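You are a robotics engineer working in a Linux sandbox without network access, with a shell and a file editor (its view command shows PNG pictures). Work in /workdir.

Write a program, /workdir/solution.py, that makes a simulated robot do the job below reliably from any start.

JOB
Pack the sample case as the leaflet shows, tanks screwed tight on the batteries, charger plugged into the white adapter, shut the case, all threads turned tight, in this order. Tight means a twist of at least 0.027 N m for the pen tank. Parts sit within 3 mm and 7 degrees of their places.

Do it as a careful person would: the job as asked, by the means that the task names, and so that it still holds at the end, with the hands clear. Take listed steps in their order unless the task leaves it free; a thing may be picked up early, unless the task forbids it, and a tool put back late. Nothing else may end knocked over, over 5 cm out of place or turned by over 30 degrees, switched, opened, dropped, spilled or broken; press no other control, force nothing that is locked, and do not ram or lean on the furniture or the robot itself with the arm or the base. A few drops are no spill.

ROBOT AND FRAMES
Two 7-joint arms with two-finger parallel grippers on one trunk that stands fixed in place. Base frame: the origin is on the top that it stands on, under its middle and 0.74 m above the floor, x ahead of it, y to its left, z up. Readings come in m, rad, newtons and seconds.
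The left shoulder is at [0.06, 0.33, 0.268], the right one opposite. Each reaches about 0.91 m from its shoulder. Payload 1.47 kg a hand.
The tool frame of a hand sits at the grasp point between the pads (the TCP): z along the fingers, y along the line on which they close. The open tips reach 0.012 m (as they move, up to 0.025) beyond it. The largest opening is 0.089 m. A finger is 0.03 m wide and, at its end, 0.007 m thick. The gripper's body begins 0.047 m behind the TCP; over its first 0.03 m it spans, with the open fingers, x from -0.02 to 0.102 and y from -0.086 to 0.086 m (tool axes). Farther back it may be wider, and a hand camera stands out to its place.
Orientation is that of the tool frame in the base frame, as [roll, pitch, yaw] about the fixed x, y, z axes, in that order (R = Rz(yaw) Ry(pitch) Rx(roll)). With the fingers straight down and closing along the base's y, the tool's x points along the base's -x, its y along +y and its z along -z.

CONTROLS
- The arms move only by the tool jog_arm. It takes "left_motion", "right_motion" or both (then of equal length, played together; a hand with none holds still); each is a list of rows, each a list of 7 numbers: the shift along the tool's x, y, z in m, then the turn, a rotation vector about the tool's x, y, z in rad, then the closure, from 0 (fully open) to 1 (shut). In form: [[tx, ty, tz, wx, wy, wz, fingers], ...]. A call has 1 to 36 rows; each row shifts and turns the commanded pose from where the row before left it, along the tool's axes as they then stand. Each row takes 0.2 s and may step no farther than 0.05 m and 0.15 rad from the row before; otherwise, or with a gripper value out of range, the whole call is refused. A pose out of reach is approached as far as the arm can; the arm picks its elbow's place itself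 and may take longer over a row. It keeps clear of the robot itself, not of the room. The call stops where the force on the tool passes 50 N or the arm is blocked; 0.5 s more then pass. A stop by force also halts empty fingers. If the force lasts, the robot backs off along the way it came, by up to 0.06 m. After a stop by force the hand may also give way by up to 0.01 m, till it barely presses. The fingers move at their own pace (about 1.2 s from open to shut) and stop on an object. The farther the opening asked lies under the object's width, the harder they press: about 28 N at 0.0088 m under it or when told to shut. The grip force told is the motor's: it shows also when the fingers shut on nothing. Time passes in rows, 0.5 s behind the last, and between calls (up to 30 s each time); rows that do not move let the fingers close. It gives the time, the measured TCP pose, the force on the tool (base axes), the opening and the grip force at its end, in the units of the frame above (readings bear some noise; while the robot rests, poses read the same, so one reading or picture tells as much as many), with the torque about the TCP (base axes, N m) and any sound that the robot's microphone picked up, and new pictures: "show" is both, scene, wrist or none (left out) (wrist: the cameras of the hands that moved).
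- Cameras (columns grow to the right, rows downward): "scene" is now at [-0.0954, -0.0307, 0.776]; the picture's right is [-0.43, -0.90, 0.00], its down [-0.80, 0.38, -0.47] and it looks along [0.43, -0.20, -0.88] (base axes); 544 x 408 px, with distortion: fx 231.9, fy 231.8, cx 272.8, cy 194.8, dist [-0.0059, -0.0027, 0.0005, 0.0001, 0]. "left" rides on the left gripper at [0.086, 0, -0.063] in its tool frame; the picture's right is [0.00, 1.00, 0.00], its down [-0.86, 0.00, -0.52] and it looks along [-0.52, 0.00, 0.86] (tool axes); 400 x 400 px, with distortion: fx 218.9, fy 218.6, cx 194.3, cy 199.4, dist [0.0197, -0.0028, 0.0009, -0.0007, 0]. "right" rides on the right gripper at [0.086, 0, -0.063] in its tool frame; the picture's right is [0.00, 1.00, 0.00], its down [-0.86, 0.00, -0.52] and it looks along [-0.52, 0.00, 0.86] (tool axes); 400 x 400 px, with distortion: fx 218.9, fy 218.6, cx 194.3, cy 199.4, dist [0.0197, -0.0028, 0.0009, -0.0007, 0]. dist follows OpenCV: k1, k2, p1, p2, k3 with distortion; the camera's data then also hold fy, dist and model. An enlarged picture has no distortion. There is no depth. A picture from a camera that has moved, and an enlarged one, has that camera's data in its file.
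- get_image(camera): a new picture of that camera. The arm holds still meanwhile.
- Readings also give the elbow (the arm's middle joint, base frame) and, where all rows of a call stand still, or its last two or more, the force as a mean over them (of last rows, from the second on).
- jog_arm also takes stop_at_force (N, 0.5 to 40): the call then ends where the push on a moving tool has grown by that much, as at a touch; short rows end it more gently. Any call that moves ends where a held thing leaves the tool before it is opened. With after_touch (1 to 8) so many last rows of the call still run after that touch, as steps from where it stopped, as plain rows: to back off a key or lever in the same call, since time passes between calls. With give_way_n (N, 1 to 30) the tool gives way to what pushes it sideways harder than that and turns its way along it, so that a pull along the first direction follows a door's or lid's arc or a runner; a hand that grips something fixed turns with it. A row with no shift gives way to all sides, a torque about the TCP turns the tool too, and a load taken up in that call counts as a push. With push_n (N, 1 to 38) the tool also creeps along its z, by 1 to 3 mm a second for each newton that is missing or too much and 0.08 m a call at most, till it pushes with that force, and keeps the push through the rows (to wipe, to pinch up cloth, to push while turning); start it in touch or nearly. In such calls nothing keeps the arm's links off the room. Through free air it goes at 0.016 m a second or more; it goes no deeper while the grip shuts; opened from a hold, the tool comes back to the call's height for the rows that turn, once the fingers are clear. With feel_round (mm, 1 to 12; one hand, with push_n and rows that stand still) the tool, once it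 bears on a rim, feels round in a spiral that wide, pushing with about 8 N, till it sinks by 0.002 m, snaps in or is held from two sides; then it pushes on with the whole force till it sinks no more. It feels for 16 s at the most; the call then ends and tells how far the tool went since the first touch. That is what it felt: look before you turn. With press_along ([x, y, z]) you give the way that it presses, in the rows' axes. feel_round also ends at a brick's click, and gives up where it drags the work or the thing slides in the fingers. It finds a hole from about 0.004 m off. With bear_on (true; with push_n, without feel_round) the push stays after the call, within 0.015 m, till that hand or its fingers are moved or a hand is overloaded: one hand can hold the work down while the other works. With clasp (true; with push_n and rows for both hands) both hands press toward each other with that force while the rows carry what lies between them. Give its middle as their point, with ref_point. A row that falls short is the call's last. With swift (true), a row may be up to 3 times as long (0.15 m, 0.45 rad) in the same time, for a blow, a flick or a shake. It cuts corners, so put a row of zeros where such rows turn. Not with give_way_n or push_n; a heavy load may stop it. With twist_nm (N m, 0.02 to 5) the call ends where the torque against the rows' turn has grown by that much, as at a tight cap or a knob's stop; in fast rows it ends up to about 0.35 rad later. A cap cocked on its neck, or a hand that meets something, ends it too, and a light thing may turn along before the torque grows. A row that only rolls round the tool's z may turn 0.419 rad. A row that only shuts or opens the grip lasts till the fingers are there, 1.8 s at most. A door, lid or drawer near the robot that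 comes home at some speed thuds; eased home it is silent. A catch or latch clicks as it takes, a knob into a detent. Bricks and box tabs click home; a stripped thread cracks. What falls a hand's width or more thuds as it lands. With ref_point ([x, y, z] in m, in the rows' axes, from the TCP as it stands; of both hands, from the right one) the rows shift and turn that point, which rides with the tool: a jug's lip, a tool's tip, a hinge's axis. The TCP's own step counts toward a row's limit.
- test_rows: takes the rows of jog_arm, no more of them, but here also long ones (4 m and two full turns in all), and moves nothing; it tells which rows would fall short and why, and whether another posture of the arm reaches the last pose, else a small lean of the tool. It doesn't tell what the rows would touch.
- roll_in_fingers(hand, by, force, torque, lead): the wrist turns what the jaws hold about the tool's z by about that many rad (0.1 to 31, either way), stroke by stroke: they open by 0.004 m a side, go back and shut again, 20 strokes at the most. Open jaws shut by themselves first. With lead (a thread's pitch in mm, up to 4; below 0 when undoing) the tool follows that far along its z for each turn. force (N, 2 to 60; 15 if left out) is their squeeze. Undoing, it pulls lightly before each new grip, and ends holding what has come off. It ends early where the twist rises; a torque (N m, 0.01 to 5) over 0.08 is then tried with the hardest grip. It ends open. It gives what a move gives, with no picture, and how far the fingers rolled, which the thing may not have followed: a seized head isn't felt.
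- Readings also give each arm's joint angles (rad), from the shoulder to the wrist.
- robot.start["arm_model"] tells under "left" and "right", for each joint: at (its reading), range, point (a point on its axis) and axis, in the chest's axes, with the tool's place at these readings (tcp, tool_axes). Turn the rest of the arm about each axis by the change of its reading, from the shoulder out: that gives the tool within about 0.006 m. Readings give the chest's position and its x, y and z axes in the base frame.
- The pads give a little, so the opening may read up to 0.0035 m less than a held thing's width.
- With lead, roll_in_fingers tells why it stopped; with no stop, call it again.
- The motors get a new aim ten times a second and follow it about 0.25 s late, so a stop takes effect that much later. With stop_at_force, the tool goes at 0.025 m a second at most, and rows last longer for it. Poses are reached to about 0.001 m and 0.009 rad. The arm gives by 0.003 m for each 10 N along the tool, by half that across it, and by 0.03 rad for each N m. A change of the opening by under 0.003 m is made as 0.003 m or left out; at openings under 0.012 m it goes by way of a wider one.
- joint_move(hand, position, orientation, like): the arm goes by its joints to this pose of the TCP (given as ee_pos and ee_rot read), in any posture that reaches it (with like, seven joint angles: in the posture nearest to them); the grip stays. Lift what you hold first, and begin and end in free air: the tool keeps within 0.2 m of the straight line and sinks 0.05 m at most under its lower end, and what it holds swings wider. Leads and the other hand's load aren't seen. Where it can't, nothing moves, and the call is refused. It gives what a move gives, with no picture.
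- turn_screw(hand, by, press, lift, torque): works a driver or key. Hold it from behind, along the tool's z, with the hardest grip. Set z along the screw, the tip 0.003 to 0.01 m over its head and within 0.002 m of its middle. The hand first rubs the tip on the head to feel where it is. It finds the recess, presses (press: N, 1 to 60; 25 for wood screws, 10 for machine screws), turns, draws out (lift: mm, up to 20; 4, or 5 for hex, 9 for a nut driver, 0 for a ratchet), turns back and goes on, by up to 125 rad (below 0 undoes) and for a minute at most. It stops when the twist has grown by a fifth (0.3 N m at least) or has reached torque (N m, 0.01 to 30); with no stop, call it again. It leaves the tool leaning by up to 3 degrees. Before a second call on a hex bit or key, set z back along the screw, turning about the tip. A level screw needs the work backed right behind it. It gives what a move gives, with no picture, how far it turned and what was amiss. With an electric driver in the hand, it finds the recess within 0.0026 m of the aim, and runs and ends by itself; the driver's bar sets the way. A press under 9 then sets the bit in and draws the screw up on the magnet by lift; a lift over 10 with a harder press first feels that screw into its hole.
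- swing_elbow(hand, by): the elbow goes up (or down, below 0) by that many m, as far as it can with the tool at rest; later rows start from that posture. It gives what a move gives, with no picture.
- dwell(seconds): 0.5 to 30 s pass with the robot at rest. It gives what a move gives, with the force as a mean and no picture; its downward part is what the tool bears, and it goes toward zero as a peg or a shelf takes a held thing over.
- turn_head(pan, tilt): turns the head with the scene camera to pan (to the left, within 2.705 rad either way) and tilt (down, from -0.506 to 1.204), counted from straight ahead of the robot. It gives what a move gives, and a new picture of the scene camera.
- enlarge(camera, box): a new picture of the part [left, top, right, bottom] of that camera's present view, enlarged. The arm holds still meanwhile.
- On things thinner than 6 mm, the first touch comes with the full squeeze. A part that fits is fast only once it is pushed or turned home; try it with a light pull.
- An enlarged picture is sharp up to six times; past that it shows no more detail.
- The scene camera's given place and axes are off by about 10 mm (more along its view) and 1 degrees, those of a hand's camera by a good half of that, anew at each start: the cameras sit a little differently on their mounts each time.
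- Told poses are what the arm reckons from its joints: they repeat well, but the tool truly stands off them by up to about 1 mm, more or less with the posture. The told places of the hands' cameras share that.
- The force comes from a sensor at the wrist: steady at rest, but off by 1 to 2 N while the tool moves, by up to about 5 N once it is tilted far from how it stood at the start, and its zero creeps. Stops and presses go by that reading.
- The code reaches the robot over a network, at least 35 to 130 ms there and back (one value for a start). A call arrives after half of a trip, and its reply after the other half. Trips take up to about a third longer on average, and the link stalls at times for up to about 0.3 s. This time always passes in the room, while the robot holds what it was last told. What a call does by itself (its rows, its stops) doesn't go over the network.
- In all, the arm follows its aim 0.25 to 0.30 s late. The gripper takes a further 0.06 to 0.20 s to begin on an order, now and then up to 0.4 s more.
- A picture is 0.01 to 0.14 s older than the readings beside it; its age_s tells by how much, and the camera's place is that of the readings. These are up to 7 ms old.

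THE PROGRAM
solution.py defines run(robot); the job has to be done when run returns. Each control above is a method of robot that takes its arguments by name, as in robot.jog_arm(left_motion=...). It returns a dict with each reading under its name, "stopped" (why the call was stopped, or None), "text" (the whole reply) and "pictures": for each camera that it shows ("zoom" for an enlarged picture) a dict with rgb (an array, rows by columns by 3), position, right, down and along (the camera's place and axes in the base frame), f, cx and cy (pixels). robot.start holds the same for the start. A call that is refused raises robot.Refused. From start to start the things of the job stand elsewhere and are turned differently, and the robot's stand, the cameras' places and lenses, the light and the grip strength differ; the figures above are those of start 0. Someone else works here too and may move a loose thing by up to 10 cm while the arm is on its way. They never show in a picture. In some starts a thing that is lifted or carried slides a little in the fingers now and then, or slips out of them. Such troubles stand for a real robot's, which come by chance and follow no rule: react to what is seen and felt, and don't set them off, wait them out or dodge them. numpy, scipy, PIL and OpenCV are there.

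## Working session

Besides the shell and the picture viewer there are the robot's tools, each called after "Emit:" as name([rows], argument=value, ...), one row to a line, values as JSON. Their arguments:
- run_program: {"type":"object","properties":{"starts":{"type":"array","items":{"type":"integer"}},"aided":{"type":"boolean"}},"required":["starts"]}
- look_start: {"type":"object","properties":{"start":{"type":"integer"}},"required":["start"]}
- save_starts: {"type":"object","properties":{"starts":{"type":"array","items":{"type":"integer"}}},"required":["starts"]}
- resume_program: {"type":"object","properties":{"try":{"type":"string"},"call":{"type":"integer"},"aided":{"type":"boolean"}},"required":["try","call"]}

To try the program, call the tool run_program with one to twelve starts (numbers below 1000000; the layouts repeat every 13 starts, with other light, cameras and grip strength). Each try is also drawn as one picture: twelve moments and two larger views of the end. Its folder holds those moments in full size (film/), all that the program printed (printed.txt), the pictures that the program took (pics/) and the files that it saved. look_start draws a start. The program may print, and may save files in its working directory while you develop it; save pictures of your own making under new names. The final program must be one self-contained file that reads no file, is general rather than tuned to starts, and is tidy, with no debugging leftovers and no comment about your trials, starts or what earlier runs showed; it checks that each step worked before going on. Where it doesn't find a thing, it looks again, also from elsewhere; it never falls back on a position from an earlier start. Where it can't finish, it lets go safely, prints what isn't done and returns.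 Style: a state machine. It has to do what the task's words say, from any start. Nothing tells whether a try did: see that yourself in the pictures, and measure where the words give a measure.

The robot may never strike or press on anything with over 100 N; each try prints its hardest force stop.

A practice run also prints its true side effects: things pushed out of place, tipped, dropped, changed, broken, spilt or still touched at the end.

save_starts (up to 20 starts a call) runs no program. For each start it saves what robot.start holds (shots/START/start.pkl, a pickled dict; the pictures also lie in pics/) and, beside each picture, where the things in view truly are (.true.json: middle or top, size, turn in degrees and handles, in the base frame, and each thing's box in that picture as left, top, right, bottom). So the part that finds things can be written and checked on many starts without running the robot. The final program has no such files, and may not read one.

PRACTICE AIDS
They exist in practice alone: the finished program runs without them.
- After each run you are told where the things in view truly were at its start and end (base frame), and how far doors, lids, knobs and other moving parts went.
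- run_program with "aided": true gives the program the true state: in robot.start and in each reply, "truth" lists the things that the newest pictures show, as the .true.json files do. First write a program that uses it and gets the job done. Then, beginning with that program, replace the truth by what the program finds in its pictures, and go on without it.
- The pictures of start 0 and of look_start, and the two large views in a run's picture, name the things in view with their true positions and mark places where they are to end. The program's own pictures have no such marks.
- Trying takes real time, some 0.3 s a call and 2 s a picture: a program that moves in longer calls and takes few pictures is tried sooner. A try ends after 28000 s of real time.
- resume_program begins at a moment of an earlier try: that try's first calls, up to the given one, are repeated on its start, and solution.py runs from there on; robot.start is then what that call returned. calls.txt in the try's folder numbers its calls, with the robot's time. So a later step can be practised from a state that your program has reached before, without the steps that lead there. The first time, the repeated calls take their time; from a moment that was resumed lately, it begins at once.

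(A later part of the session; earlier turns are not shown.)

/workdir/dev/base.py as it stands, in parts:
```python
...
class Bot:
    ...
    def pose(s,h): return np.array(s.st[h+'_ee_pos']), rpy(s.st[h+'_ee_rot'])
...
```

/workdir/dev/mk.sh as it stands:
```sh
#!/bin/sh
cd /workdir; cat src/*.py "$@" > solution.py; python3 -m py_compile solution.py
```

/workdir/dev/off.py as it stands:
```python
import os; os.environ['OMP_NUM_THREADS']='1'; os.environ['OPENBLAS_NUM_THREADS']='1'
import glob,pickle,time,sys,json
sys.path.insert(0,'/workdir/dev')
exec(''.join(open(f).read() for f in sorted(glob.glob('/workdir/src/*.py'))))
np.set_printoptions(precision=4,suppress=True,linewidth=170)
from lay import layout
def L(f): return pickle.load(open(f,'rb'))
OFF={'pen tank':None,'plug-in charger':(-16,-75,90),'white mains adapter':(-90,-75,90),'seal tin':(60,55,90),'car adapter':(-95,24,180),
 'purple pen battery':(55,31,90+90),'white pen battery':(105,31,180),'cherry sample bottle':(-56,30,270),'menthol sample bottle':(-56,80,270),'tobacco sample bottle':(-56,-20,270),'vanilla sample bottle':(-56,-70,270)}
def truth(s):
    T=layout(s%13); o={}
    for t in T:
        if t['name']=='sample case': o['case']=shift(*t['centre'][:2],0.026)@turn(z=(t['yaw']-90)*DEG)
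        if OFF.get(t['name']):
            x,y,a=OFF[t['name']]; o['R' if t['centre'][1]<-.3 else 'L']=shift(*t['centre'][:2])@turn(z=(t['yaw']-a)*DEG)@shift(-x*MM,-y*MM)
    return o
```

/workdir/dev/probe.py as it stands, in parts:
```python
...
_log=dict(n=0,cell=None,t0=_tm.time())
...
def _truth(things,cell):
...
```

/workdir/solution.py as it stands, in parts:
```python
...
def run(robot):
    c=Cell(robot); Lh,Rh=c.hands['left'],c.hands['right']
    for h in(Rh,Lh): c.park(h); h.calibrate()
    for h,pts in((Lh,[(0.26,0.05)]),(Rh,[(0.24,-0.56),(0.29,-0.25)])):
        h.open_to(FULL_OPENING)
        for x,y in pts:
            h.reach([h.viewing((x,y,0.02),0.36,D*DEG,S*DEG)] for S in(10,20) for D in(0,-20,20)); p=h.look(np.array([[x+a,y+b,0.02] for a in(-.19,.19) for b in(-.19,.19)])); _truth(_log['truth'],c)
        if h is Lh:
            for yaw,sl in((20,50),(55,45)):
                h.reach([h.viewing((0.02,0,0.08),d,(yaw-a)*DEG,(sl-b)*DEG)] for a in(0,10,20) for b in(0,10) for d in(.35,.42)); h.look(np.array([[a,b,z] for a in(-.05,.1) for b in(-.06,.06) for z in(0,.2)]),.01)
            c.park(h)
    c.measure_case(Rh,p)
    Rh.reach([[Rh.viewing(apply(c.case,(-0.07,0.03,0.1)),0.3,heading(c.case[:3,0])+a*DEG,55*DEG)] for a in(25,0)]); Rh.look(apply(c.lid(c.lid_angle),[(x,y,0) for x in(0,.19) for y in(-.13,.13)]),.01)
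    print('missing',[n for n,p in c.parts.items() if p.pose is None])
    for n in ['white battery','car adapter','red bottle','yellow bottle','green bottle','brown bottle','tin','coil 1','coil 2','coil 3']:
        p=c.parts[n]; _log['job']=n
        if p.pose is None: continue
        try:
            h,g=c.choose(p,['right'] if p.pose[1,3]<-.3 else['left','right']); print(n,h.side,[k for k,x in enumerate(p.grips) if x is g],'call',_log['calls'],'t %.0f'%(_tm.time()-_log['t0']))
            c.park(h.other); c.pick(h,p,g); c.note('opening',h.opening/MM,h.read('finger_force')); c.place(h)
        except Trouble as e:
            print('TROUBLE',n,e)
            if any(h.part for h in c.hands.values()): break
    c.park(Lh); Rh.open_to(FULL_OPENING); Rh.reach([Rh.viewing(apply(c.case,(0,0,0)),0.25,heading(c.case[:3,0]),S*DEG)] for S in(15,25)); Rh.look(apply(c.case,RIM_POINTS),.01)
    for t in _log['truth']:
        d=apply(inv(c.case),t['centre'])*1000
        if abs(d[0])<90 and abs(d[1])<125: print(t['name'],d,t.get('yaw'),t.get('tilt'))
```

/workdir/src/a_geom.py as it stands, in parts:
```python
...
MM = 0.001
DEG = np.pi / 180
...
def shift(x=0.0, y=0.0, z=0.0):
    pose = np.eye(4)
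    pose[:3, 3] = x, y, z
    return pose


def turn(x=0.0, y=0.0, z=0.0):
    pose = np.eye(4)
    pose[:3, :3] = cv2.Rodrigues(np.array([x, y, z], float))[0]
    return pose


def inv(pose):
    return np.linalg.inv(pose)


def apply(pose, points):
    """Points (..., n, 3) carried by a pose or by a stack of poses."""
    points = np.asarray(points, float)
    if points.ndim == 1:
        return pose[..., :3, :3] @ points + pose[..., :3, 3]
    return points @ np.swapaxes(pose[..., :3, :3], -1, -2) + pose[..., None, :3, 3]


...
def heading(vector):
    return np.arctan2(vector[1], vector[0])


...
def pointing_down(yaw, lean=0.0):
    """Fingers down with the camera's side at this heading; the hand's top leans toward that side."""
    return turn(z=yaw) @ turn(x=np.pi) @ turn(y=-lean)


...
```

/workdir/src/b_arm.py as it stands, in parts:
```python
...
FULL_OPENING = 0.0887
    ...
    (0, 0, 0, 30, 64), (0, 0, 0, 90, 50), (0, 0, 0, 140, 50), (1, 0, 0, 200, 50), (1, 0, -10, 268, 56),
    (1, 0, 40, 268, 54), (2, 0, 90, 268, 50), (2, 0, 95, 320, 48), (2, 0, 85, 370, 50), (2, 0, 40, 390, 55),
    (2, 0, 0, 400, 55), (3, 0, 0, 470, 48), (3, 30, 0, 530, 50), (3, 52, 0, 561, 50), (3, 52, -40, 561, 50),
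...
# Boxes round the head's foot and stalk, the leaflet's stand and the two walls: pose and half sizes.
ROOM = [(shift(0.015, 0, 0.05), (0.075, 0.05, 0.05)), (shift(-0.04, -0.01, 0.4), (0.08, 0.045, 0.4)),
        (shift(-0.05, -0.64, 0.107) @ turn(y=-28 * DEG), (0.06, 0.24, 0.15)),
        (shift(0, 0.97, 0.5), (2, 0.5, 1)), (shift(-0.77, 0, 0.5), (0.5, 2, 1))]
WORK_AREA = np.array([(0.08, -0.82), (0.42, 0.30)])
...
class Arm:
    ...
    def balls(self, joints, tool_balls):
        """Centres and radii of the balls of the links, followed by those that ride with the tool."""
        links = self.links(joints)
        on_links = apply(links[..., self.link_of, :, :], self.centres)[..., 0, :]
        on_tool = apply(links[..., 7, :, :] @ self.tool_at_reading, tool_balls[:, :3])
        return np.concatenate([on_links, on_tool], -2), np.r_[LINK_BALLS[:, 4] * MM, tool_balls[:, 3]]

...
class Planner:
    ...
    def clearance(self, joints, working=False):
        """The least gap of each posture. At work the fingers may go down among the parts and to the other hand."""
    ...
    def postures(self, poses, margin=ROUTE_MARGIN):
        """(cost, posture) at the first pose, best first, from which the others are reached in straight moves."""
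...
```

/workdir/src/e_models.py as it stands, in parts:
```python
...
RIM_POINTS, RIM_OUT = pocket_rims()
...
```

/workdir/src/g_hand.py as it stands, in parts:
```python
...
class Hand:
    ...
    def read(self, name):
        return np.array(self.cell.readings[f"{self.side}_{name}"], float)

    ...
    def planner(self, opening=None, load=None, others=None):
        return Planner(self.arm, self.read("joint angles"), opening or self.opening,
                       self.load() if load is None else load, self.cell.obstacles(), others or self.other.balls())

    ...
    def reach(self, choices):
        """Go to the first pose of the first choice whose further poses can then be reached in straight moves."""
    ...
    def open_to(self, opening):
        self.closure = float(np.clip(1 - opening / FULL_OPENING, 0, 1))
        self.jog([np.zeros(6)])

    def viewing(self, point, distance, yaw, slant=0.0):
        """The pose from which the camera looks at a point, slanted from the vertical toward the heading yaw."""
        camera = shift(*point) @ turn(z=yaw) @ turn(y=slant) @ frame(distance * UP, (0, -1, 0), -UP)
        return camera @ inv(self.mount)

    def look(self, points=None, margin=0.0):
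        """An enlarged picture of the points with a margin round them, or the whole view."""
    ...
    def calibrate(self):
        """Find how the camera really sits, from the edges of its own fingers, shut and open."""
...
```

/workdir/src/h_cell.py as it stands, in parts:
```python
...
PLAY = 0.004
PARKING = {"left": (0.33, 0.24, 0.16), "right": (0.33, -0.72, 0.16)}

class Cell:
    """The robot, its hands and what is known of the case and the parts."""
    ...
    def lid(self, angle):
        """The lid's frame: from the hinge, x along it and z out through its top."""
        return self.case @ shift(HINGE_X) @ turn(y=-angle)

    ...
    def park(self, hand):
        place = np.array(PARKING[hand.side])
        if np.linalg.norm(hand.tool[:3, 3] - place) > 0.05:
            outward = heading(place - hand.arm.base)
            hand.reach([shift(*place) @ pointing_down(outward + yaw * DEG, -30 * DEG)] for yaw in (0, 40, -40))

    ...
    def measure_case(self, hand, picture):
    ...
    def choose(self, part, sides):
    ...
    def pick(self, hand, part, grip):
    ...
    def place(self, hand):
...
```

```bash
cd /workdir && python3 - <<'E'
import re
p='src/b_arm.py'; s=open(p).read()
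s=s.replace("""ROOM = [(shift(0.015, 0, 0.05), (0.075, 0.05, 0.05)), (shift(-0.04, -0.01, 0.4), (0.08, 0.045, 0.4)),
        (shift(-0.05, -0.64, 0.107) @ turn(y=-28 * DEG), (0.06, 0.24, 0.15)),
        (shift(0, 0.97, 0.5), (2, 0.5, 1)), (shift(-0.77, 0, 0.5), (0.5, 2, 1))]""",
"""ROOM = [(shift(-0.025, 0, 0.07), (0.07, 0.045, 0.07)), (shift(0.04, 0, 0.085), (0.035, 0.022, 0.022)),
        (shift(-0.06, -0.01, 0.4), (0.085, 0.04, 0.4)), (shift(-0.05, -0.64, 0.107) @ turn(y=-28 * DEG), (0.06, 0.24, 0.15)),
        (shift(0, 0.96, 0.5), (2, 0.5, 1)), (shift(-0.64, 0, 0.5), (0.5, 2, 1))]""")
open(p,'w').write(s)
E
cat > dev/e2.py <<'E'
def run(robot):
    c=Cell(robot); Lh,Rh=c.hands['left'],c.hands['right']
    for h in(Rh,Lh): c.park(h); h.calibrate()
    for h,pts in((Rh,[(0.24,-0.56)]),(Lh,[(0.26,0.05),(0.29,-0.25)])):
        h.open_to(FULL_OPENING)
        for x,y in pts:
            h.reach([h.viewing((x,y,0.02),0.36,D*DEG,S*DEG)] for S in(15,25) for D in(0,-20,20)); p=h.look(np.array([[x+a,y+b,0.02] for a in(-.19,.19) for b in(-.19,.19)])); _truth(_log['truth'],c)
        if h is Rh: c.park(h)
    c.measure_case(Lh,p)
    Lh.reach([[Lh.viewing(apply(c.case,(-0.07,0.03,0.1)),0.3,heading(c.case[:3,0])+a*DEG,55*DEG)] for a in(25,0)]); Lh.look(apply(c.lid(c.lid_angle),[(x,y,0) for x in(0,.19) for y in(-.13,.13)]),.01)
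    print('missing',[n for n,p in c.parts.items() if p.pose is None])
    for n in ['white battery','car adapter','red bottle','yellow bottle','green bottle','brown bottle','tin','coil 1','coil 2','coil 3']:
        p=c.parts[n]; _log['job']=n
        if p.pose is None: continue
        try:
            h,g=c.choose(p,['right'] if p.pose[1,3]<-.3 else['left','right']); print(n,h.side,[k for k,x in enumerate(p.grips) if x is g],'call',_log['calls'],'t %.0f'%(_tm.time()-_log['t0']))
            c.park(h.other); c.pick(h,p,g); c.note('opening',h.opening/MM,h.read('finger_force')); c.place(h)
        except Trouble as e:
            print('TROUBLE',n,e)
            if any(h.part for h in c.hands.values()): break
    c.park(Rh); Lh.open_to(FULL_OPENING); Lh.reach([Lh.viewing(apply(c.case,(0,0,0)),0.25,heading(c.case[:3,0]),S*DEG)] for S in(15,25)); Lh.look(apply(c.case,RIM_POINTS),.01)
    for t in _log['truth']:
        d=apply(inv(c.case),t['centre'])*1000
        if abs(d[0])<90 and abs(d[1])<125: print(t['name'],d,t.get('yaw'),t.get('tilt'))
E
dev/mk.sh dev/probe.py dev/e2.py
```

```text
(no output)
```

Emit:
run_program(starts=[3], aided=true)

```text
start 3: the program crashed; ended at 11 s after 9 calls; force stops 0; side effects: none; picture: runs/012_start3/film.png
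truly, at the start (base frame, m): sample case middle [0.281, -0.243, 0.013], turned 84.0 degrees; white pen battery middle [0.332, -0.58, 0.02], turned 152.0 degrees; purple pen battery middle [0.288, -0.557, 0.02], turned 152.0 degrees; tobacco sample bottle middle [0.167, -0.549, 0.02], turned -118.0 degrees; menthol sample bottle middle [0.214, -0.461, 0.02], turned -118.0 degrees; vanilla sample bottle middle [0.143, -0.593, 0.02], turned -118.0 degrees; cherry sample bottle middle [0.19, -0.505, 0.02], turned -118.0 degrees; white mains adapter middle [0.162, -0.039, 0.02], turned 92.0 degrees; car adapter middle [0.153, 0.06, 0.02], turned -178.0 degrees; spare coil middle [0.221, 0.039, 0.02], turned 92.0 degrees; spare coil middle [0.22, 0.079, 0.02], turned 92.0 degrees; spare coil middle [0.218, 0.119, 0.02], turned 92.0 degrees; seal tin middle [0.307, 0.097, 0.014], turned 92.0 degrees; pen tank middle [0.356, -0.013, 0.02], turned -178.0 degrees; pen tank middle [0.306, -0.015, 0.02], turned -178.0 degrees; plug-in charger middle [0.236, -0.036, 0.02], turned 92.0 degrees
truly, at the end (base frame, m): sample case middle [0.281, -0.243, 0.013], turned 84.0 degrees; white pen battery middle [0.332, -0.58, 0.02], turned 152.0 degrees; purple pen battery middle [0.288, -0.557, 0.02], turned 152.0 degrees; vanilla sample bottle middle [0.143, -0.593, 0.02], turned -118.0 degrees; white mains adapter middle [0.162, -0.039, 0.02], turned 92.0 degrees; car adapter middle [0.153, 0.06, 0.02], turned -178.0 degrees; spare coil middle [0.221, 0.039, 0.02], turned 92.0 degrees; spare coil middle [0.22, 0.079, 0.02], turned 92.0 degrees; spare coil middle [0.218, 0.119, 0.02], turned 92.0 degrees; seal tin middle [0.307, 0.097, 0.014], turned 92.0 degrees; pen tank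 middle [0.356, -0.013, 0.02], turned -178.0 degrees; pen tank middle [0.306, -0.015, 0.02], turned -178.0 degrees; plug-in charger middle [0.236, -0.036, 0.02], turned 92.0 degrees; parts board middle [0.225, -0.558, 0.009], turned 62.0 degrees; parts board middle [0.249, 0.04, 0.009], turned 92.0 degrees; sample case lid middle [0.16, -0.229, 0.112], turned to 100.0 degrees (shut 0.0, open 100.0)
truly, parts that move: sample case lid turns from 0 (shut) to 100 (open) degrees: 100 at the start, 100 to 100 on the way, 100 at the end
    fit v001 calibrate [2.55 1.93 7.59] [0.09 0.23 0.01] 1.00
    fit v003 calibrate [2.46 1.92 7.64] [-0.03  0.36 -0.06] 1.00
Traceback (most recent call last):
  File "solution.py", line 1048, in run
    for h in(Rh,Lh): c.park(h); h.calibrate()
                     ~~~~~~^^^
  File "solution.py", line 912, in park
    hand.reach([shift(*place) @ pointing_down(outward + yaw * DEG, -30 * DEG)] for yaw in (0, 40, -40))
    ~~~~~~~~~~^^^^^^^^^^^^^^^^^^^^^^^^^^^^^^^^^^^^^^^^^^^^^^^^^^^^^^^^^^^^^^^^^^^^^^^^^^^^^^^^^^^^^^^^^
  File "solution.py", line 825, in reach
    raise Trouble(f"the {self.side} hand finds no free posture")
<run_path>.Trouble: the left hand finds no free posture
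```

```bash
cd /workdir && cat dev/t4.py; cat > dev/t9.py <<'E'
exec(open('/workdir/dev/dv.py').read())
class Rb:
    Refused=Exception
for s in range(13):
    Rb.start=L(f'shots/{s}/start.pkl'); c=Cell(Rb); h=c.hands['left']; C,r=h.balls()
    k=np.argmax(C[:,1]+r); print(s,h.read('joint angles'),k,C[k,1]+r[k],h.planner().clearance(h.read('joint angles')[None]),c.hands['right'].planner().clearance(c.hands['right'].read('joint angles')[None]))
place=np.array(PARKING['left']); o=heading(place-h.arm.base)
for yaw in(0,40,-40):
    T=shift(*place)@pointing_down(o+yaw*DEG,-30*DEG)
    for cost,q in h.planner().postures([T],-1)[:3]:
        C,r=h.balls(q); k=np.argmax(C[:,1]+r); print(yaw,round(cost,2),q,h.planner().clearance(q[None]),k,C[k,1]+r[k])
E
python3 dev/t9.py
```

```text
exec(open('/workdir/dev/off.py').read())
def grasp(s,d,lean,side,w):
    a=lean*DEG; low=4+12*abs(np.sin(a))-4*np.cos(a)
    return shift(s*MM,0,(low-d)*MM)@pointing_down(0 if side>0 else np.pi,a*side)@shift(z=-finger_tip(w))
def lid(C,a=98): return (C@shift(-0.089)@turn(y=-a*DEG)@shift(0.089,0,0.011),(0.092,0.126,0.013))
def mm(x,y,z,yaw): return shift(x*MM,y*MM,z*MM)@turn(z=yaw*DEG)
Y=turn(y=-np.pi/2)
G=dict(battery=[(-16,5,-20),(-15.5,6,-25),(-14,7,-35),(-33.5,4,25),(-34,6,35)],bottle=[(28,4,-25),(29.5,6,-35),(30.5,6,-45)],car=[(45.5,5,-25),(46.5,5,-35),(45.5,5,25)][:2],charger=[(-9,4,-45),(-9,4,-25)],tank=[(10.5,5,20)],adapter=[(15,4,-30),(15,4,-45),(20,4,0),(22,4,15)],tin=[(0,0,15),(0,0,-15),(0,0,-30)])
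jobs=[('bottle','R',mm(-25,80,20,180),mm(-8.5,-62.5,0,180)),('bottle','R',mm(-25,-20,20,180),mm(-8.5,-100.5,0,180)),('bottle','R',mm(-25,30,20,180),mm(-8.5,13.5,0,180)),
('battery','R',mm(55,72,20,90),mm(31.5,-31,0,90)),('battery','R',mm(105,72,20,90),mm(63.5,-31,0,90)),('car','L',mm(-95,53,20,-90),mm(27.5,109.5,2,-90)),('charger','L',mm(-28,-75,20,180),mm(-34.5,57.6,1,180)),
('tank','L',mm(55,-86,20,90),None),('tank','L',mm(105,-86,20,90),None),('adapter','L',mm(-70,-75,20,180),None),('tin','L',mm(60,55,14,180),mm(-50.5,100.6,3,180))]
t0=time.time()
for name,b,src,dst in jobs:
  print(name,src[:2,3])
  for h in (['right'] if b=='R' or name=='tank' else['left','right']):
   for g in G[name]:
    for side in(1,-1):
      if side*g[2]>35: continue
      row=''
      for s in range(13):
        o=truth(s); st=L(f'shots/{s}/start.pkl'); A=Arm(st,h); w=0.02
        P=Planner(A,A.seeds(shift(.3,0,.1))[22],w+.008,np.zeros((0,4)),ROOM+[lid(o['case'])],(np.array([[5.,5,5]]),np.array([.1])))
        for T in [o[b]@src]+([o['case']@dst] if dst is not None else []):
            T=T@grasp(*g,side,w); r=P.postures([raised(T,.04),T],0.0)
            row+='%2d'%min(99,1000*max(P.follow(np.array([q for c,q in r]),[raised(T,.04),T])[1])) if r else '--'; row+=','
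        row=row[:-1]+' '
      print('  %s %s %+d: %s'%(h[0],str(g[2]).rjust(3),side,row))
print(time.time()-t0)
0 [ 0.581  0.234  0.175  1.707 -0.044  1.204 -2.375] 4 0.39445914207838445 [0.0911] [0.0101]
1 [ 0.759  0.332  0.059  1.464 -0.019  1.346 -2.321] 0 0.394 [0.088] [0.006]
2 [ 0.674  0.323  0.134  1.646 -0.045  1.176 -2.323] 0 0.3941 [0.0861] [0.0091]
3 [ 0.789  0.054  0.056  1.705 -0.003  1.382 -2.297] 0 0.39390000000000003 [0.0761] [0.006]
4 [ 0.539  0.182  0.176  1.751 -0.031  1.213 -2.412] 4 0.3946822238841548 [0.079] [0.0092]
5 [ 0.827  0.129  0.065  1.566 -0.009  1.449 -2.25 ] 0 0.3941 [0.0838] [0.0018]
6 [ 0.422  0.182  0.298  1.773 -0.058  1.196 -2.403] 4 0.39512271593772597 [0.0741] [0.006]
7 [ 0.438  0.169  0.291  1.597 -0.049  1.382 -2.407] 4 0.3948560173207946 [0.0743] [0.006]
8 [ 0.836  0.12   0.052  1.604 -0.007  1.415 -2.253] 0 0.39390000000000003 [0.083] [0.006]
9 [ 0.834  0.346 -0.021  1.508  0.007  1.285 -2.33 ] 0 0.3941 [0.0834] [0.006]
10 [ 0.726  0.044  0.113  1.759 -0.005  1.339 -2.3  ] 0 0.394 [0.0729] [0.006]
11 [ 0.592  0.246  0.176  1.658 -0.045  1.241 -2.365] 4 0.39409826295915357 [0.0912] [0.006]
12 [ 0.463  0.312  0.291  1.429 -0.089  1.414 -2.388] 4 0.39494716622969195 [0.0911] [0.006]
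40 6.85 [ 0.4183 -0.8868  0.1643  3.0611 -0.4568  0.6831  1.2371] [-0.062] 16 0.5219550037977878
40 7.29 [ 0.3129 -0.912   0.3073  3.0714 -0.2805  0.6494  1.1192] [-0.0691] 16 0.4967852060682037
40 7.43 [ 0.4626 -0.8797  0.1086  3.0563 -0.5205  0.7005  1.2803] [-0.0716] 16 0.5316106066779829
-40 4.76 [-0.7724 -1.1641  0.7586  2.9635  1.2477  1.3801 -1.7906] [-0.031] 0 0.394
-40 5.66 [-0.6241 -1.0569  0.6565  2.9754  1.1689  1.2263 -1.7377] [-0.046] 4 0.39411512492680734
-40 5.85 [-0.5866 -1.0344  0.6285  2.9786  1.1483  1.1913 -1.7234] [-0.0491] 4 0.39432854798944955
```

```bash
cd /workdir && cat > dev/t9.py <<'E'
exec(open('/workdir/dev/dv.py').read())
class Rb:
    Refused=Exception
Rb.start=L(f'shots/3/start.pkl'); c=Cell(Rb)
for side,places in(('left',[(.33,.24,.16),(.38,.24,.16),(.42,.26,.16),(.42,.26,.2)]),('right',[(.33,-.72,.16),(.38,-.72,.16),(.4,-.62,.2)])):
  h=c.hands[side]
  for place in places:
    for yaw in(0,-25,25):
      o=''
      for lean in(0,-15,-30):
        r=h.planner().postures([shift(*place)@pointing_down(yaw*DEG,lean*DEG)],-.5)
        o+=' %5.2f q2 %5.2f'%(r[0][0],r[0][1][1]) if r else '  ------      '
      print(side,place,yaw,o)
E
python3 dev/t9.py
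```

```text
left (0.33, 0.24, 0.16) 0   2.21 q2 -0.60  5.48 q2 -0.81  3.02 q2 -0.56
left (0.33, 0.24, 0.16) -25   1.99 q2 -0.59  5.66 q2 -0.83  ------      
left (0.33, 0.24, 0.16) 25   2.15 q2 -0.60  4.65 q2 -0.75  6.27 q2 -0.86
left (0.38, 0.24, 0.16) 0   0.33 q2 -0.42  2.09 q2 -0.58  2.04 q2 -0.38
left (0.38, 0.24, 0.16) -25   0.29 q2 -0.42  2.00 q2 -0.59  4.40 q2 -0.71
left (0.38, 0.24, 0.16) 25   0.38 q2 -0.43  1.67 q2 -0.56  3.25 q2 -0.64
left (0.42, 0.26, 0.16) 0   0.33 q2 -0.29  0.33 q2 -0.47  1.71 q2 -0.55
left (0.42, 0.26, 0.16) -25   0.28 q2 -0.29  0.28 q2 -0.46  1.14 q2 -0.54
left (0.42, 0.26, 0.16) 25   0.38 q2 -0.30  0.37 q2 -0.43  0.85 q2 -0.51
left (0.42, 0.26, 0.2) 0   0.32 q2 -0.36  0.75 q2 -0.53  3.19 q2 -0.65
left (0.42, 0.26, 0.2) -25   0.28 q2 -0.35  0.40 q2 -0.86  2.04 q2 -1.10
left (0.42, 0.26, 0.2) 25   0.37 q2 -0.36  0.41 q2 -0.51  2.27 q2 -0.60
right (0.33, -0.72, 0.16) 0   0.55 q2 -0.44  0.51 q2 -0.30  0.57 q2 -0.23
right (0.33, -0.72, 0.16) -25   0.49 q2  0.37  0.42 q2 -0.10  0.70 q2  0.24
right (0.33, -0.72, 0.16) 25   0.57 q2 -0.53  0.58 q2 -0.33  1.64 q2  0.38
right (0.38, -0.72, 0.16) 0   0.59 q2 -0.65  0.54 q2 -0.33  0.65 q2  0.28
right (0.38, -0.72, 0.16) -25   0.59 q2 -0.81  0.49 q2  0.21  0.52 q2 -0.30
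right (0.38, -0.72, 0.16) 25   0.60 q2 -0.52  0.58 q2 -0.56  0.61 q2 -0.47
right (0.4, -0.62, 0.2) 0   0.40 q2 -0.10  0.39 q2 -0.32  1.36 q2 -0.35
right (0.4, -0.62, 0.2) -25   0.41 q2 -0.14  0.37 q2 -0.37  1.62 q2 -0.37
right (0.4, -0.62, 0.2) 25   0.43 q2 -0.08  0.46 q2 -0.30  0.58 q2 -0.28
```

```bash
cd /workdir && python3 - <<'E'
p='src/h_cell.py'; s=open(p).read()
s=s.replace('PARKING = {"left": (0.33, 0.24, 0.16), "right": (0.33, -0.72, 0.16)}','PARKING = {"left": (0.41, 0.24, 0.16), "right": (0.38, -0.74, 0.16)}')
s=s.replace("""            outward = heading(place - hand.arm.base)
            hand.reach([shift(*place) @ pointing_down(outward + yaw * DEG, -30 * DEG)] for yaw in (0, 40, -40))""",
"""            hand.reach([shift(*place) @ pointing_down(yaw * DEG)] for yaw in (0, -30, 30))""")
open(p,'w').write(s)
E
dev/mk.sh dev/probe.py dev/e2.py
```

```text
(no output)
```

Emit:
run_program(starts=[3], aided=true)

```text
start 3: the program crashed; ended at 22 s after 18 calls; force stops 0; side effects: none; picture: runs/013_start3/film.png
truly, at the start (base frame, m): sample case middle [0.281, -0.243, 0.013], turned 84.0 degrees; white pen battery middle [0.332, -0.58, 0.02], turned 152.0 degrees; purple pen battery middle [0.288, -0.557, 0.02], turned 152.0 degrees; tobacco sample bottle middle [0.167, -0.549, 0.02], turned -118.0 degrees; menthol sample bottle middle [0.214, -0.461, 0.02], turned -118.0 degrees; vanilla sample bottle middle [0.143, -0.593, 0.02], turned -118.0 degrees; cherry sample bottle middle [0.19, -0.505, 0.02], turned -118.0 degrees; white mains adapter middle [0.162, -0.039, 0.02], turned 92.0 degrees; car adapter middle [0.153, 0.06, 0.02], turned -178.0 degrees; spare coil middle [0.221, 0.039, 0.02], turned 92.0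 degrees; spare coil middle [0.22, 0.079, 0.02], turned 92.0 degrees; spare coil middle [0.218, 0.119, 0.02], turned 92.0 degrees; seal tin middle [0.307, 0.097, 0.014], turned 92.0 degrees; pen tank middle [0.356, -0.013, 0.02], turned -178.0 degrees; pen tank middle [0.306, -0.015, 0.02], turned -178.0 degrees; plug-in charger middle [0.236, -0.036, 0.02], turned 92.0 degrees
truly, at the end (base frame, m): sample case middle [0.281, -0.243, 0.013], turned 84.0 degrees; white pen battery middle [0.332, -0.58, 0.02], turned 152.0 degrees; purple pen battery middle [0.288, -0.557, 0.02], turned 152.0 degrees; tobacco sample bottle middle [0.167, -0.549, 0.02], turned -118.0 degrees; menthol sample bottle middle [0.214, -0.461, 0.02], turned -118.0 degrees; vanilla sample bottle middle [0.143, -0.593, 0.02], turned -118.0 degrees; cherry sample bottle middle [0.19, -0.505, 0.02], turned -118.0 degrees; white mains adapter middle [0.162, -0.039, 0.02], turned 92.0 degrees; car adapter middle [0.153, 0.06, 0.02], turned -178.0 degrees; spare coil middle [0.221, 0.039, 0.02], turned 92.0 degrees; spare coil middle [0.22, 0.079, 0.02], turned 92.0 degrees; spare coil middle [0.218, 0.119, 0.02], turned 92.0 degrees; seal tin middle [0.307, 0.097, 0.014], turned 92.0 degrees; pen tank middle [0.356, -0.013, 0.02], turned -178.0 degrees; pen tank middle [0.306, -0.015, 0.02], turned -178.0 degrees; plug-in charger middle [0.236, -0.036, 0.02], turned 92.0 degrees
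    fit v001 calibrate [2.56 1.93 7.55] [ 0.06  0.2  -0.02] 1.00
    fit v003 calibrate [2.46 1.92 7.64] [-0.06  0.36 -0.08] 0.94
    fit v004 calibrate [-1.18  4.2   0.28] [ 0.42 -0.07 -0.01] 0.99
    fit v006 calibrate [-0.74  4.23 -0.36] [ 0.43  0.14 -0.02] 0.97
Traceback (most recent call last):
  File "solution.py", line 1051, in run
    h.reach([h.viewing((x,y,0.02),0.36,D*DEG,S*DEG)] for S in(15,25) for D in(0,-20,20)); p=h.look(np.array([[x+a,y+b,0.02] for a in(-.19,.19) for b in(-.19,.19)])); _truth(_log['truth'],c)
    ~~~~~~~^^^^^^^^^^^^^^^^^^^^^^^^^^^^^^^^^^^^^^^^^^^^^^^^^^^^^^^^^^^^^^^^^^^^^^^^^^^^^
  File "solution.py", line 825, in reach
    raise Trouble(f"the {self.side} hand finds no free posture")
<run_path>.Trouble: the right hand finds no free posture
```

```bash
cd /workdir && cat > dev/t9.py <<'E'
exec(open('/workdir/dev/dv.py').read())
class Rb:
    Refused=Exception
Rb.start=L(f'shots/3/start.pkl'); c=Cell(Rb)
for side,places in(('left',[(.26,.05,.02),(.29,-.25,.02)]),('right',[(.24,-.55,.02),(.29,-.25,.02)])):
  h=c.hands[side]
  for place in places:
   for d in(.3,.36):
    for yaw in(0,-30,30,-60):
      o=''
      for sl in(10,20,30,40):
        r=h.planner(others=(np.array([[9.,9,9]]),np.zeros(1))).postures([h.viewing(place,d,yaw*DEG,sl*DEG)],-.5)
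        o+=' %5.2f q2 %5.2f'%(r[0][0],r[0][1][1]) if r else '  ------       '
      print(side,place,d,str(yaw).rjust(3),o)
E
python3 dev/t9.py
```

```text
left (0.26, 0.05, 0.02) 0.3   0   3.44 q2 -0.70  1.46 q2 -0.54  0.40 q2 -0.33  0.31 q2 -0.08
left (0.26, 0.05, 0.02) 0.3 -30   4.57 q2 -0.80  1.69 q2 -0.54  1.30 q2 -0.22  2.13 q2  0.03
left (0.26, 0.05, 0.02) 0.3  30   1.38 q2 -0.51  1.26 q2 -0.52  0.46 q2 -0.47  0.43 q2 -0.31
left (0.26, 0.05, 0.02) 0.3 -60   5.39 q2 -0.83  1.59 q2 -0.54  1.59 q2 -0.20  3.27 q2  0.05
left (0.26, 0.05, 0.02) 0.36   0   3.71 q2 -0.72  1.42 q2 -0.53  0.39 q2 -0.29  0.30 q2 -0.02
left (0.26, 0.05, 0.02) 0.36 -30   4.70 q2 -0.80  1.45 q2 -0.52  0.30 q2 -0.17  0.26 q2  0.11
left (0.26, 0.05, 0.02) 0.36  30   2.01 q2 -0.58  1.55 q2 -0.55  0.44 q2 -0.48  0.43 q2 -0.29
left (0.26, 0.05, 0.02) 0.36 -60   5.18 q2 -0.79  1.22 q2 -0.53  0.22 q2 -0.14  1.13 q2  0.15
left (0.29, -0.25, 0.02) 0.3   0   2.70 q2  0.44  2.25 q2  0.52  0.34 q2  0.66  0.34 q2  0.88
left (0.29, -0.25, 0.02) 0.3 -30   2.63 q2  0.31  2.65 q2  0.50  2.13 q2  0.79  ------       
left (0.29, -0.25, 0.02) 0.3  30   2.74 q2  0.64  2.76 q2  0.56  2.28 q2  0.52  0.67 q2  0.53
left (0.29, -0.25, 0.02) 0.3 -60   2.54 q2  0.26  2.58 q2  0.49  2.99 q2  0.88  ------       
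left (0.29, -0.25, 0.02) 0.36   0   0.41 q2  0.43  0.37 q2  0.55  0.34 q2  0.77  ------       
left (0.29, -0.25, 0.02) 0.36 -30   0.35 q2  0.30  0.31 q2  0.56  ------         ------       
left (0.29, -0.25, 0.02) 0.36  30   0.45 q2  0.64  0.42 q2  0.54  0.39 q2  0.51  0.39 q2  0.54
left (0.29, -0.25, 0.02) 0.36 -60   0.26 q2  0.25  0.25 q2  0.57  ------         ------       
right (0.24, -0.55, 0.02) 0.3   0   2.14 q2 -0.85  2.05 q2 -0.69  1.98 q2 -0.48  0.35 q2 -0.38
right (0.24, -0.55, 0.02) 0.3 -30   2.34 q2 -1.32  1.98 q2 -0.71  1.93 q2 -0.42  0.37 q2 -0.32
right (0.24, -0.55, 0.02) 0.3  30   2.12 q2 -0.64  2.10 q2 -0.66  2.02 q2 -0.58  1.69 q2 -0.46
right (0.24, -0.55, 0.02) 0.3 -60   2.34 q2 -1.46  0.75 q2  0.90  1.89 q2 -0.41  0.58 q2  0.39
right (0.24, -0.55, 0.02) 0.36   0   2.07 q2 -0.85  2.03 q2 -0.67  1.77 q2 -0.48  0.35 q2 -0.28
right (0.24, -0.55, 0.02) 0.36 -30   2.16 q2 -1.16  1.96 q2 -0.66  1.64 q2 -0.45  0.39 q2 -0.18
right (0.24, -0.55, 0.02) 0.36  30   2.11 q2 -0.68  2.09 q2 -0.68  2.01 q2 -0.57  0.35 q2 -0.47
right (0.24, -0.55, 0.02) 0.36 -60   2.14 q2 -1.38  0.72 q2  0.85  1.89 q2 -0.35  0.38 q2 -0.16
right (0.29, -0.25, 0.02) 0.3   0   3.83 q2 -1.34  2.23 q2 -0.99  0.30 q2 -0.63  0.19 q2 -0.29
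right (0.29, -0.25, 0.02) 0.3 -30   2.79 q2 -1.10  2.64 q2 -0.94  2.08 q2 -0.65  0.46 q2 -0.40
right (0.29, -0.25, 0.02) 0.3  30   4.44 q2 -1.55  2.72 q2 -1.03  1.99 q2 -0.57  0.39 q2 -0.28
right (0.29, -0.25, 0.02) 0.3 -60   2.53 q2 -0.83  2.64 q2 -0.90  3.00 q2 -1.03  3.41 q2 -0.57
right (0.29, -0.25, 0.02) 0.36   0   2.78 q2 -1.25  0.74 q2 -0.93  0.20 q2 -0.50  0.19 q2 -0.20
right (0.29, -0.25, 0.02) 0.36 -30   1.69 q2 -1.07  0.80 q2 -0.94  0.32 q2 -0.66  0.23 q2 -0.33
right (0.29, -0.25, 0.02) 0.36  30   3.51 q2 -1.33  0.81 q2 -0.94  0.19 q2 -0.49  0.20 q2 -0.19
right (0.29, -0.25, 0.02) 0.36 -60   0.33 q2 -0.87  0.86 q2 -0.95  0.98 q2 -0.96  0.85 q2 -0.54
```

```bash
cd /workdir && sed -i 's/(2, 0, 90, 268, 50), (2, 0, 95, 320, 48)/(2, 0, 110, 268, 28), (2, 0, 95, 315, 48)/' src/b_arm.py && python3 dev/t9.py | grep right && python3 - <<'E'
p='dev/e2.py'; s=open(p).read()
s=s.replace("((Rh,[(0.24,-0.56)]),(Lh,[(0.26,0.05),(0.29,-0.25)]))","((Lh,[(0.26,0.05)]),(Rh,[(0.24,-0.55),(0.29,-0.25)]))").replace("0.36,D*DEG,S*DEG)] for S in(15,25)","0.34,D*DEG,S*DEG)] for S in(30,40)").replace("if h is Rh: c.park(h)","if h is Lh: c.park(h)")
s=s.replace("c.measure_case(Lh,p)","c.measure_case(Rh,p)").replace("    Lh.reach([[Lh.viewing(apply(c.case,(-0.07","    Rh.reach([[Rh.viewing(apply(c.case,(-0.07").replace("; Lh.look(apply(c.lid","; Rh.look(apply(c.lid")
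s=s.replace("c.park(Rh); Lh.open_to(FULL_OPENING); Lh.reach([Lh.viewing(apply(c.case,(0,0,0)),0.25,heading(c.case[:3,0]),S*DEG)] for S in(15,25)); Lh.look","c.park(Lh); Rh.open_to(FULL_OPENING); Rh.reach([Rh.viewing(apply(c.case,(0,0,0)),0.25,heading(c.case[:3,0]),S*DEG)] for S in(25,35)); Rh.look")
open(p,'w').write(s)
E
dev/mk.sh dev/probe.py dev/e2.py
```

```text
right (0.24, -0.55, 0.02) 0.3   0   0.86 q2 -0.91  0.76 q2 -0.70  0.66 q2 -0.48  0.31 q2 -0.30
right (0.24, -0.55, 0.02) 0.3 -30   1.51 q2 -1.26  0.70 q2 -0.72  0.61 q2 -0.42  0.28 q2 -0.20
right (0.24, -0.55, 0.02) 0.3  30   0.83 q2 -0.64  0.83 q2 -0.68  0.77 q2 -0.60  1.64 q2 -0.43
right (0.24, -0.55, 0.02) 0.3 -60   1.84 q2 -1.43  0.63 q2 -0.73  0.57 q2 -0.41  0.28 q2 -0.21
right (0.24, -0.55, 0.02) 0.36   0   0.86 q2 -0.92  0.75 q2 -0.68  0.65 q2 -0.43  0.31 q2 -0.22
right (0.24, -0.55, 0.02) 0.36 -30   1.09 q2 -1.22  0.68 q2 -0.67  0.61 q2 -0.36  0.29 q2 -0.10
right (0.24, -0.55, 0.02) 0.36  30   0.81 q2 -0.68  0.82 q2 -0.70  0.76 q2 -0.59  0.30 q2 -0.41
right (0.24, -0.55, 0.02) 0.36 -60   1.47 q2 -1.38  0.63 q2 -0.68  0.57 q2 -0.35  0.28 q2 -0.08
right (0.29, -0.25, 0.02) 0.3   0   3.83 q2 -1.34  2.23 q2 -0.99  0.30 q2 -0.63  0.18 q2 -0.29
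right (0.29, -0.25, 0.02) 0.3 -30   2.79 q2 -1.10  2.64 q2 -0.94  2.08 q2 -0.65  0.42 q2 -0.39
right (0.29, -0.25, 0.02) 0.3  30   4.44 q2 -1.55  2.72 q2 -1.03  1.99 q2 -0.57  0.39 q2 -0.28
right (0.29, -0.25, 0.02) 0.3 -60   2.53 q2 -0.83  2.64 q2 -0.90  3.00 q2 -1.03  3.41 q2 -0.57
right (0.29, -0.25, 0.02) 0.36   0   2.78 q2 -1.25  0.74 q2 -0.93  0.18 q2 -0.50  0.17 q2 -0.20
right (0.29, -0.25, 0.02) 0.36 -30   1.69 q2 -1.07  0.80 q2 -0.94  0.32 q2 -0.66  0.16 q2 -0.31
right (0.29, -0.25, 0.02) 0.36  30   3.51 q2 -1.33  0.81 q2 -0.94  0.19 q2 -0.49  0.20 q2 -0.19
right (0.29, -0.25, 0.02) 0.36 -60   0.33 q2 -0.87  0.86 q2 -0.95  0.98 q2 -0.96  0.79 q2 -0.51
```

Emit:
run_program(starts=[3], aided=true)

```text
start 3: the program ran to its end; ended at 266 s after 235 calls; force stops 0; side effects: none; picture: runs/014_start3/film.png
truly, at the start (base frame, m): sample case middle [0.281, -0.243, 0.013], turned 84.0 degrees; white pen battery middle [0.332, -0.58, 0.02], turned 152.0 degrees; purple pen battery middle [0.288, -0.557, 0.02], turned 152.0 degrees; tobacco sample bottle middle [0.167, -0.549, 0.02], turned -118.0 degrees; menthol sample bottle middle [0.214, -0.461, 0.02], turned -118.0 degrees; vanilla sample bottle middle [0.143, -0.593, 0.02], turned -118.0 degrees; cherry sample bottle middle [0.19, -0.505, 0.02], turned -118.0 degrees; white mains adapter middle [0.162, -0.039, 0.02], turned 92.0 degrees; car adapter middle [0.153, 0.06, 0.02], turned -178.0 degrees; spare coil middle [0.221, 0.039, 0.02], turned 92.0 degrees; spare coil middle [0.22, 0.079, 0.02], turned 92.0 degrees; spare coil middle [0.218, 0.119, 0.02], turned 92.0 degrees; seal tin middle [0.307, 0.097, 0.014], turned 92.0 degrees; pen tank middle [0.356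, -0.013, 0.02], turned -178.0 degrees; pen tank middle [0.306, -0.015, 0.02], turned -178.0 degrees; plug-in charger middle [0.236, -0.036, 0.02], turned 92.0 degrees
truly, at the end (base frame, m): sample case middle [0.281, -0.243, 0.013], turned 84.0 degrees; white pen battery middle [0.337, -0.321, 0.025], turned 174.0 degrees; purple pen battery middle [0.288, -0.557, 0.02], turned 152.0 degrees; tobacco sample bottle middle [0.231, -0.338, 0.026], turned -96.0 degrees; menthol sample bottle middle [0.236, -0.299, 0.026], turned -96.0 degrees; vanilla sample bottle middle [0.24, -0.262, 0.026], turned -97.0 degrees; cherry sample bottle middle [0.245, -0.225, 0.026], turned -96.0 degrees; white mains adapter middle [0.162, -0.039, 0.02], turned 92.0 degrees; car adapter middle [0.318, -0.166, 0.027], turned 174.0 degrees; spare coil middle [0.357, -0.142, 0.03], turned 83.0 degrees; spare coil middle [0.353, -0.169, 0.03], turned 84.0 degrees; spare coil middle [0.351, -0.193, 0.03], turned 83.0 degrees; seal tin middle [0.307, 0.097, 0.014], turned 92.0 degrees; pen tank middle [0.356, -0.013, 0.02], turned -178.0 degrees; pen tank middle [0.306, -0.015, 0.02], turned -178.0 degrees; plug-in charger middle [0.236, -0.036, 0.02], turned 92.0 degrees
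6 8.34] [ 0.6  0.  -0.8]
brown bottle right [4] call 142 t 184
    fit v031 measure_resting [ 0.46 -0.44  0.22] [-0.42 -0.92 -0.46] 0.81
    opening 18.4 28.0
    fit v033 measure_case [-0.57  0.17  0.36] [ 0.03 -0.14  0.32] 1.00
    fit v033 measure_held [-0.67 -0.04  0.52] [-0.06 -0.94 -0.06] 0.86
    [158] stop jog_arm: stopped in row 3 (right hand): the force on the tool changed by as much as was asked; the commanded pose now lies on the row's line, as far along as t
    seat error [ 0.29 -0.16  8.54] [-0.1 -0.2 -0.2]
TROUBLE tin no grip suits the tin
coil 1 right [0] call 162 t 209
    fit v035 measure_resting [ 0.02 -1.18 -0.27] [0.61 0.3  0.93] 0.49
    opening 12.8 27.9
    fit v037 measure_case [1.23 0.1  0.56] [0.1  0.1  0.04] 1.00
    fit v037 measure_held [-0.41  0.03  1.26] [-0.08  1.22  0.01] 0.63
    [184] stop jog_arm: stopped in row 4 (right hand): the force on the tool changed by as much as was asked; the commanded pose now lies on the row's line, as far along as t
    seat error [ 0.26 -0.52  0.82] [ 0.  -0.1  0.1]
coil 2 right [0] call 188 t 249
    fit v039 measure_resting [ 0.29 -0.76 -0.38] [ 0.54 -0.02 -0.38] 0.48
    opening 12.8 28.1
    fit v041 measure_case [-0.15  0.04  0.33] [0.18 0.11 0.45] 1.00
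    fit v041 measure_held [-0.6   0.01 -0.08] [0.06 1.83 0.  ] 0.68
    [209] stop jog_arm: stopped in row 3 (right hand): the force on the tool changed by as much as was asked; the commanded pose now lies on the row's line, as far along as t
    seat error [-0.72  0.12  6.97] [ 0.5 -0.8 -0.6]
coil 3 right [0] call 213 t 285
    fit v043 measure_resting [ 0.33 -0.72 -0.19] [0.57 0.61 0.81] 0.42
    opening 12.8 27.6
    fit v045 measure_case [1.96 0.1  0.61] [-0.04  0.02  1.09] 1.00
    fit v045 measure_held [-0.82  0.09  0.09] [-0.21  1.49  0.01] 0.68
    [227] stop jog_arm: stopped in row 4 (right hand): the force on the tool changed by as much as was asked; the commanded pose now lies on the row's line, as far along as t
    seat error [ 0.04 -0.3   0.45] [ 0.  -0.3  0. ]
sample case [ -0.48  -1.23 -13.61] 84.0 0
white pen battery [ 63.78 -72.58  -1.64] 174.0 90
tobacco sample bottle [ -39.7  -101.18   -0.69] -96.0 90
menthol sample bottle [-39.03 -61.87  -0.66] -96.0 90
vanilla sample bottle [-39.14 -24.65  -0.64] -97.0 90
cherry sample bottle [-38.26  12.67  -0.61] -96.0 90
car adapter [27.78 79.37  0.46] 174.0 90
spare coil [ 63.9  107.53   3.49] 83.0 0
spare coil [62.9  80.25  3.47] 84.0 0
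spare coil [63.56 56.18  3.46] 83.0 0
```

```bash
cd /workdir && cut -c1-110 runs/014_start3/printed.txt | head -60
```

```text
    fit v001 calibrate [2.55 1.93 7.57] [ 0.06  0.2  -0.02] 1.00
    fit v003 calibrate [2.46 1.92 7.65] [-0.06  0.37 -0.08] 0.94
    fit v004 calibrate [-1.14  4.2   0.23] [ 0.43 -0.04 -0.01] 0.99
    fit v006 calibrate [-1.04  4.2   0.13] [ 0.37  0.17 -0.12] 0.97
    fit v009 measure_case [ 0.09 -0.39  0.21] [ 0.06 -0.03 -0.06] 1.00
missing []
white battery right [0] call 28 t 34
    fit v011 measure_resting [ 0.47 -0.92  0.63] [-0.84  0.42 -0.34] 0.79
    opening 13.6 27.9
    fit v013 measure_case [ 0.52 -0.88  0.14] [-0.09 -0.01 -0.26] 0.99
    fit v013 measure_held [-0.03 -0.02  0.01] [-0.05 -0.05  0.1 ] 0.65
    [48] stop jog_arm: stopped in row 4 (right hand): the force on the tool changed by as much as was asked; t
    seat error [ 0.2  -0.52 -0.05] [-0.4  0.   0.8]
car adapter right [0] call 52 t 67
    fit v015 measure_resting [ 0.36  1.58 -0.77] [-0.45 -0.22 -0.65] 0.63
    opening 19.2 27.9
    fit v017 measure_case [-0.2  -0.61 -0.03] [-0.08 -0.12 -0.52] 1.00
    fit v017 measure_held [ 0.56  0.14 -0.27] [-0.05  0.35  0.06] 0.87
    seat error [ 0.27 -0.32 -0.27] [ 0.2  0.1 -0.2]
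red bottle right [4] call 77 t 106
    fit v019 measure_resting [ 1.02 -0.76 -0.08] [-0.43 -0.79 -0.43] 0.85
    opening 18.4 27.6
    fit v021 measure_case [0.21 0.28 0.35] [ 0.09 -0.13 -0.12] 1.00
    fit v021 measure_held [-1.17 -0.06  0.65] [ 0.01 -0.73  0.05] 0.82
    seat error [-0.23 -0.12 -0.27] [ 0.4 -0.4 -0.1]
yellow bottle right [4] call 99 t 136
    fit v023 measure_resting [ 0.56 -0.5   0.34] [-0.46 -0.78 -0.35] 0.86
    opening 18.8 28.0
    fit v025 measure_case [-0.37 -0.52  0.34] [ 0.13 -0.17  0.03] 0.99
    fit v025 measure_held [-0.65 -0.16  0.47] [ 0.04 -1.16  0.08] 0.62
    [117] stop jog_arm: stopped in row 5 (right hand): the force on the tool changed by as much as was asked; 
    seat error [ 0.04 -0.12  0.01] [ 0.6 -0.1  0.2]
green bottle right [4] call 121 t 163
    fit v027 measure_resting [ 1.05 -0.36  0.21] [-0.5  -0.88 -0.5 ] 0.83
    opening 18.4 28.2
    fit v029 measure_case [ 0.42 -0.62  0.64] [ 0.1  -0.1  -0.05] 1.00
    fit v029 measure_held [-0.71 -0.07  0.54] [ 0.02 -0.98  0.1 ] 0.83
    [138] stop jog_arm: stopped in row 3 (right hand): the force on the tool changed by as much as was asked; 
    seat error [0.02 0.36 8.34] [ 0.6  0.  -0.8]
brown bottle right [4] call 142 t 184
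    fit v031 measure_resting [ 0.46 -0.44  0.22] [-0.42 -0.92 -0.46] 0.81
    opening 18.4 28.0
    fit v033 measure_case [-0.57  0.17  0.36] [ 0.03 -0.14  0.32] 1.00
    fit v033 measure_held [-0.67 -0.04  0.52] [-0.06 -0.94 -0.06] 0.86
    [158] stop jog_arm: stopped in row 3 (right hand): the force on the tool changed by as much as was asked; 
    seat error [ 0.29 -0.16  8.54] [-0.1 -0.2 -0.2]
TROUBLE tin no grip suits the tin
coil 1 right [0] call 162 t 209
    fit v035 measure_resting [ 0.02 -1.18 -0.27] [0.61 0.3  0.93] 0.49
    opening 12.8 27.9
    fit v037 measure_case [1.23 0.1  0.56] [0.1  0.1  0.04] 1.00
    fit v037 measure_held [-0.41  0.03  1.26] [-0.08  1.22  0.01] 0.63
    [184] stop jog_arm: stopped in row 4 (right hand): the force on the tool changed by as much as was asked; 
    seat error [ 0.26 -0.52  0.82] [ 0.  -0.1  0.1]
coil 2 right [0] call 188 t 249
    fit v039 measure_resting [ 0.29 -0.76 -0.38] [ 0.54 -0.02 -0.38] 0.48
    opening 12.8 28.1
    fit v041 measure_case [-0.15  0.04  0.33] [0.18 0.11 0.45] 1.00
    fit v041 measure_held [-0.6   0.01 -0.08] [0.06 1.83 0.  ] 0.68
    [209] stop jog_arm: stopped in row 3 (right hand): the force on the tool changed by as much as was asked; 
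```

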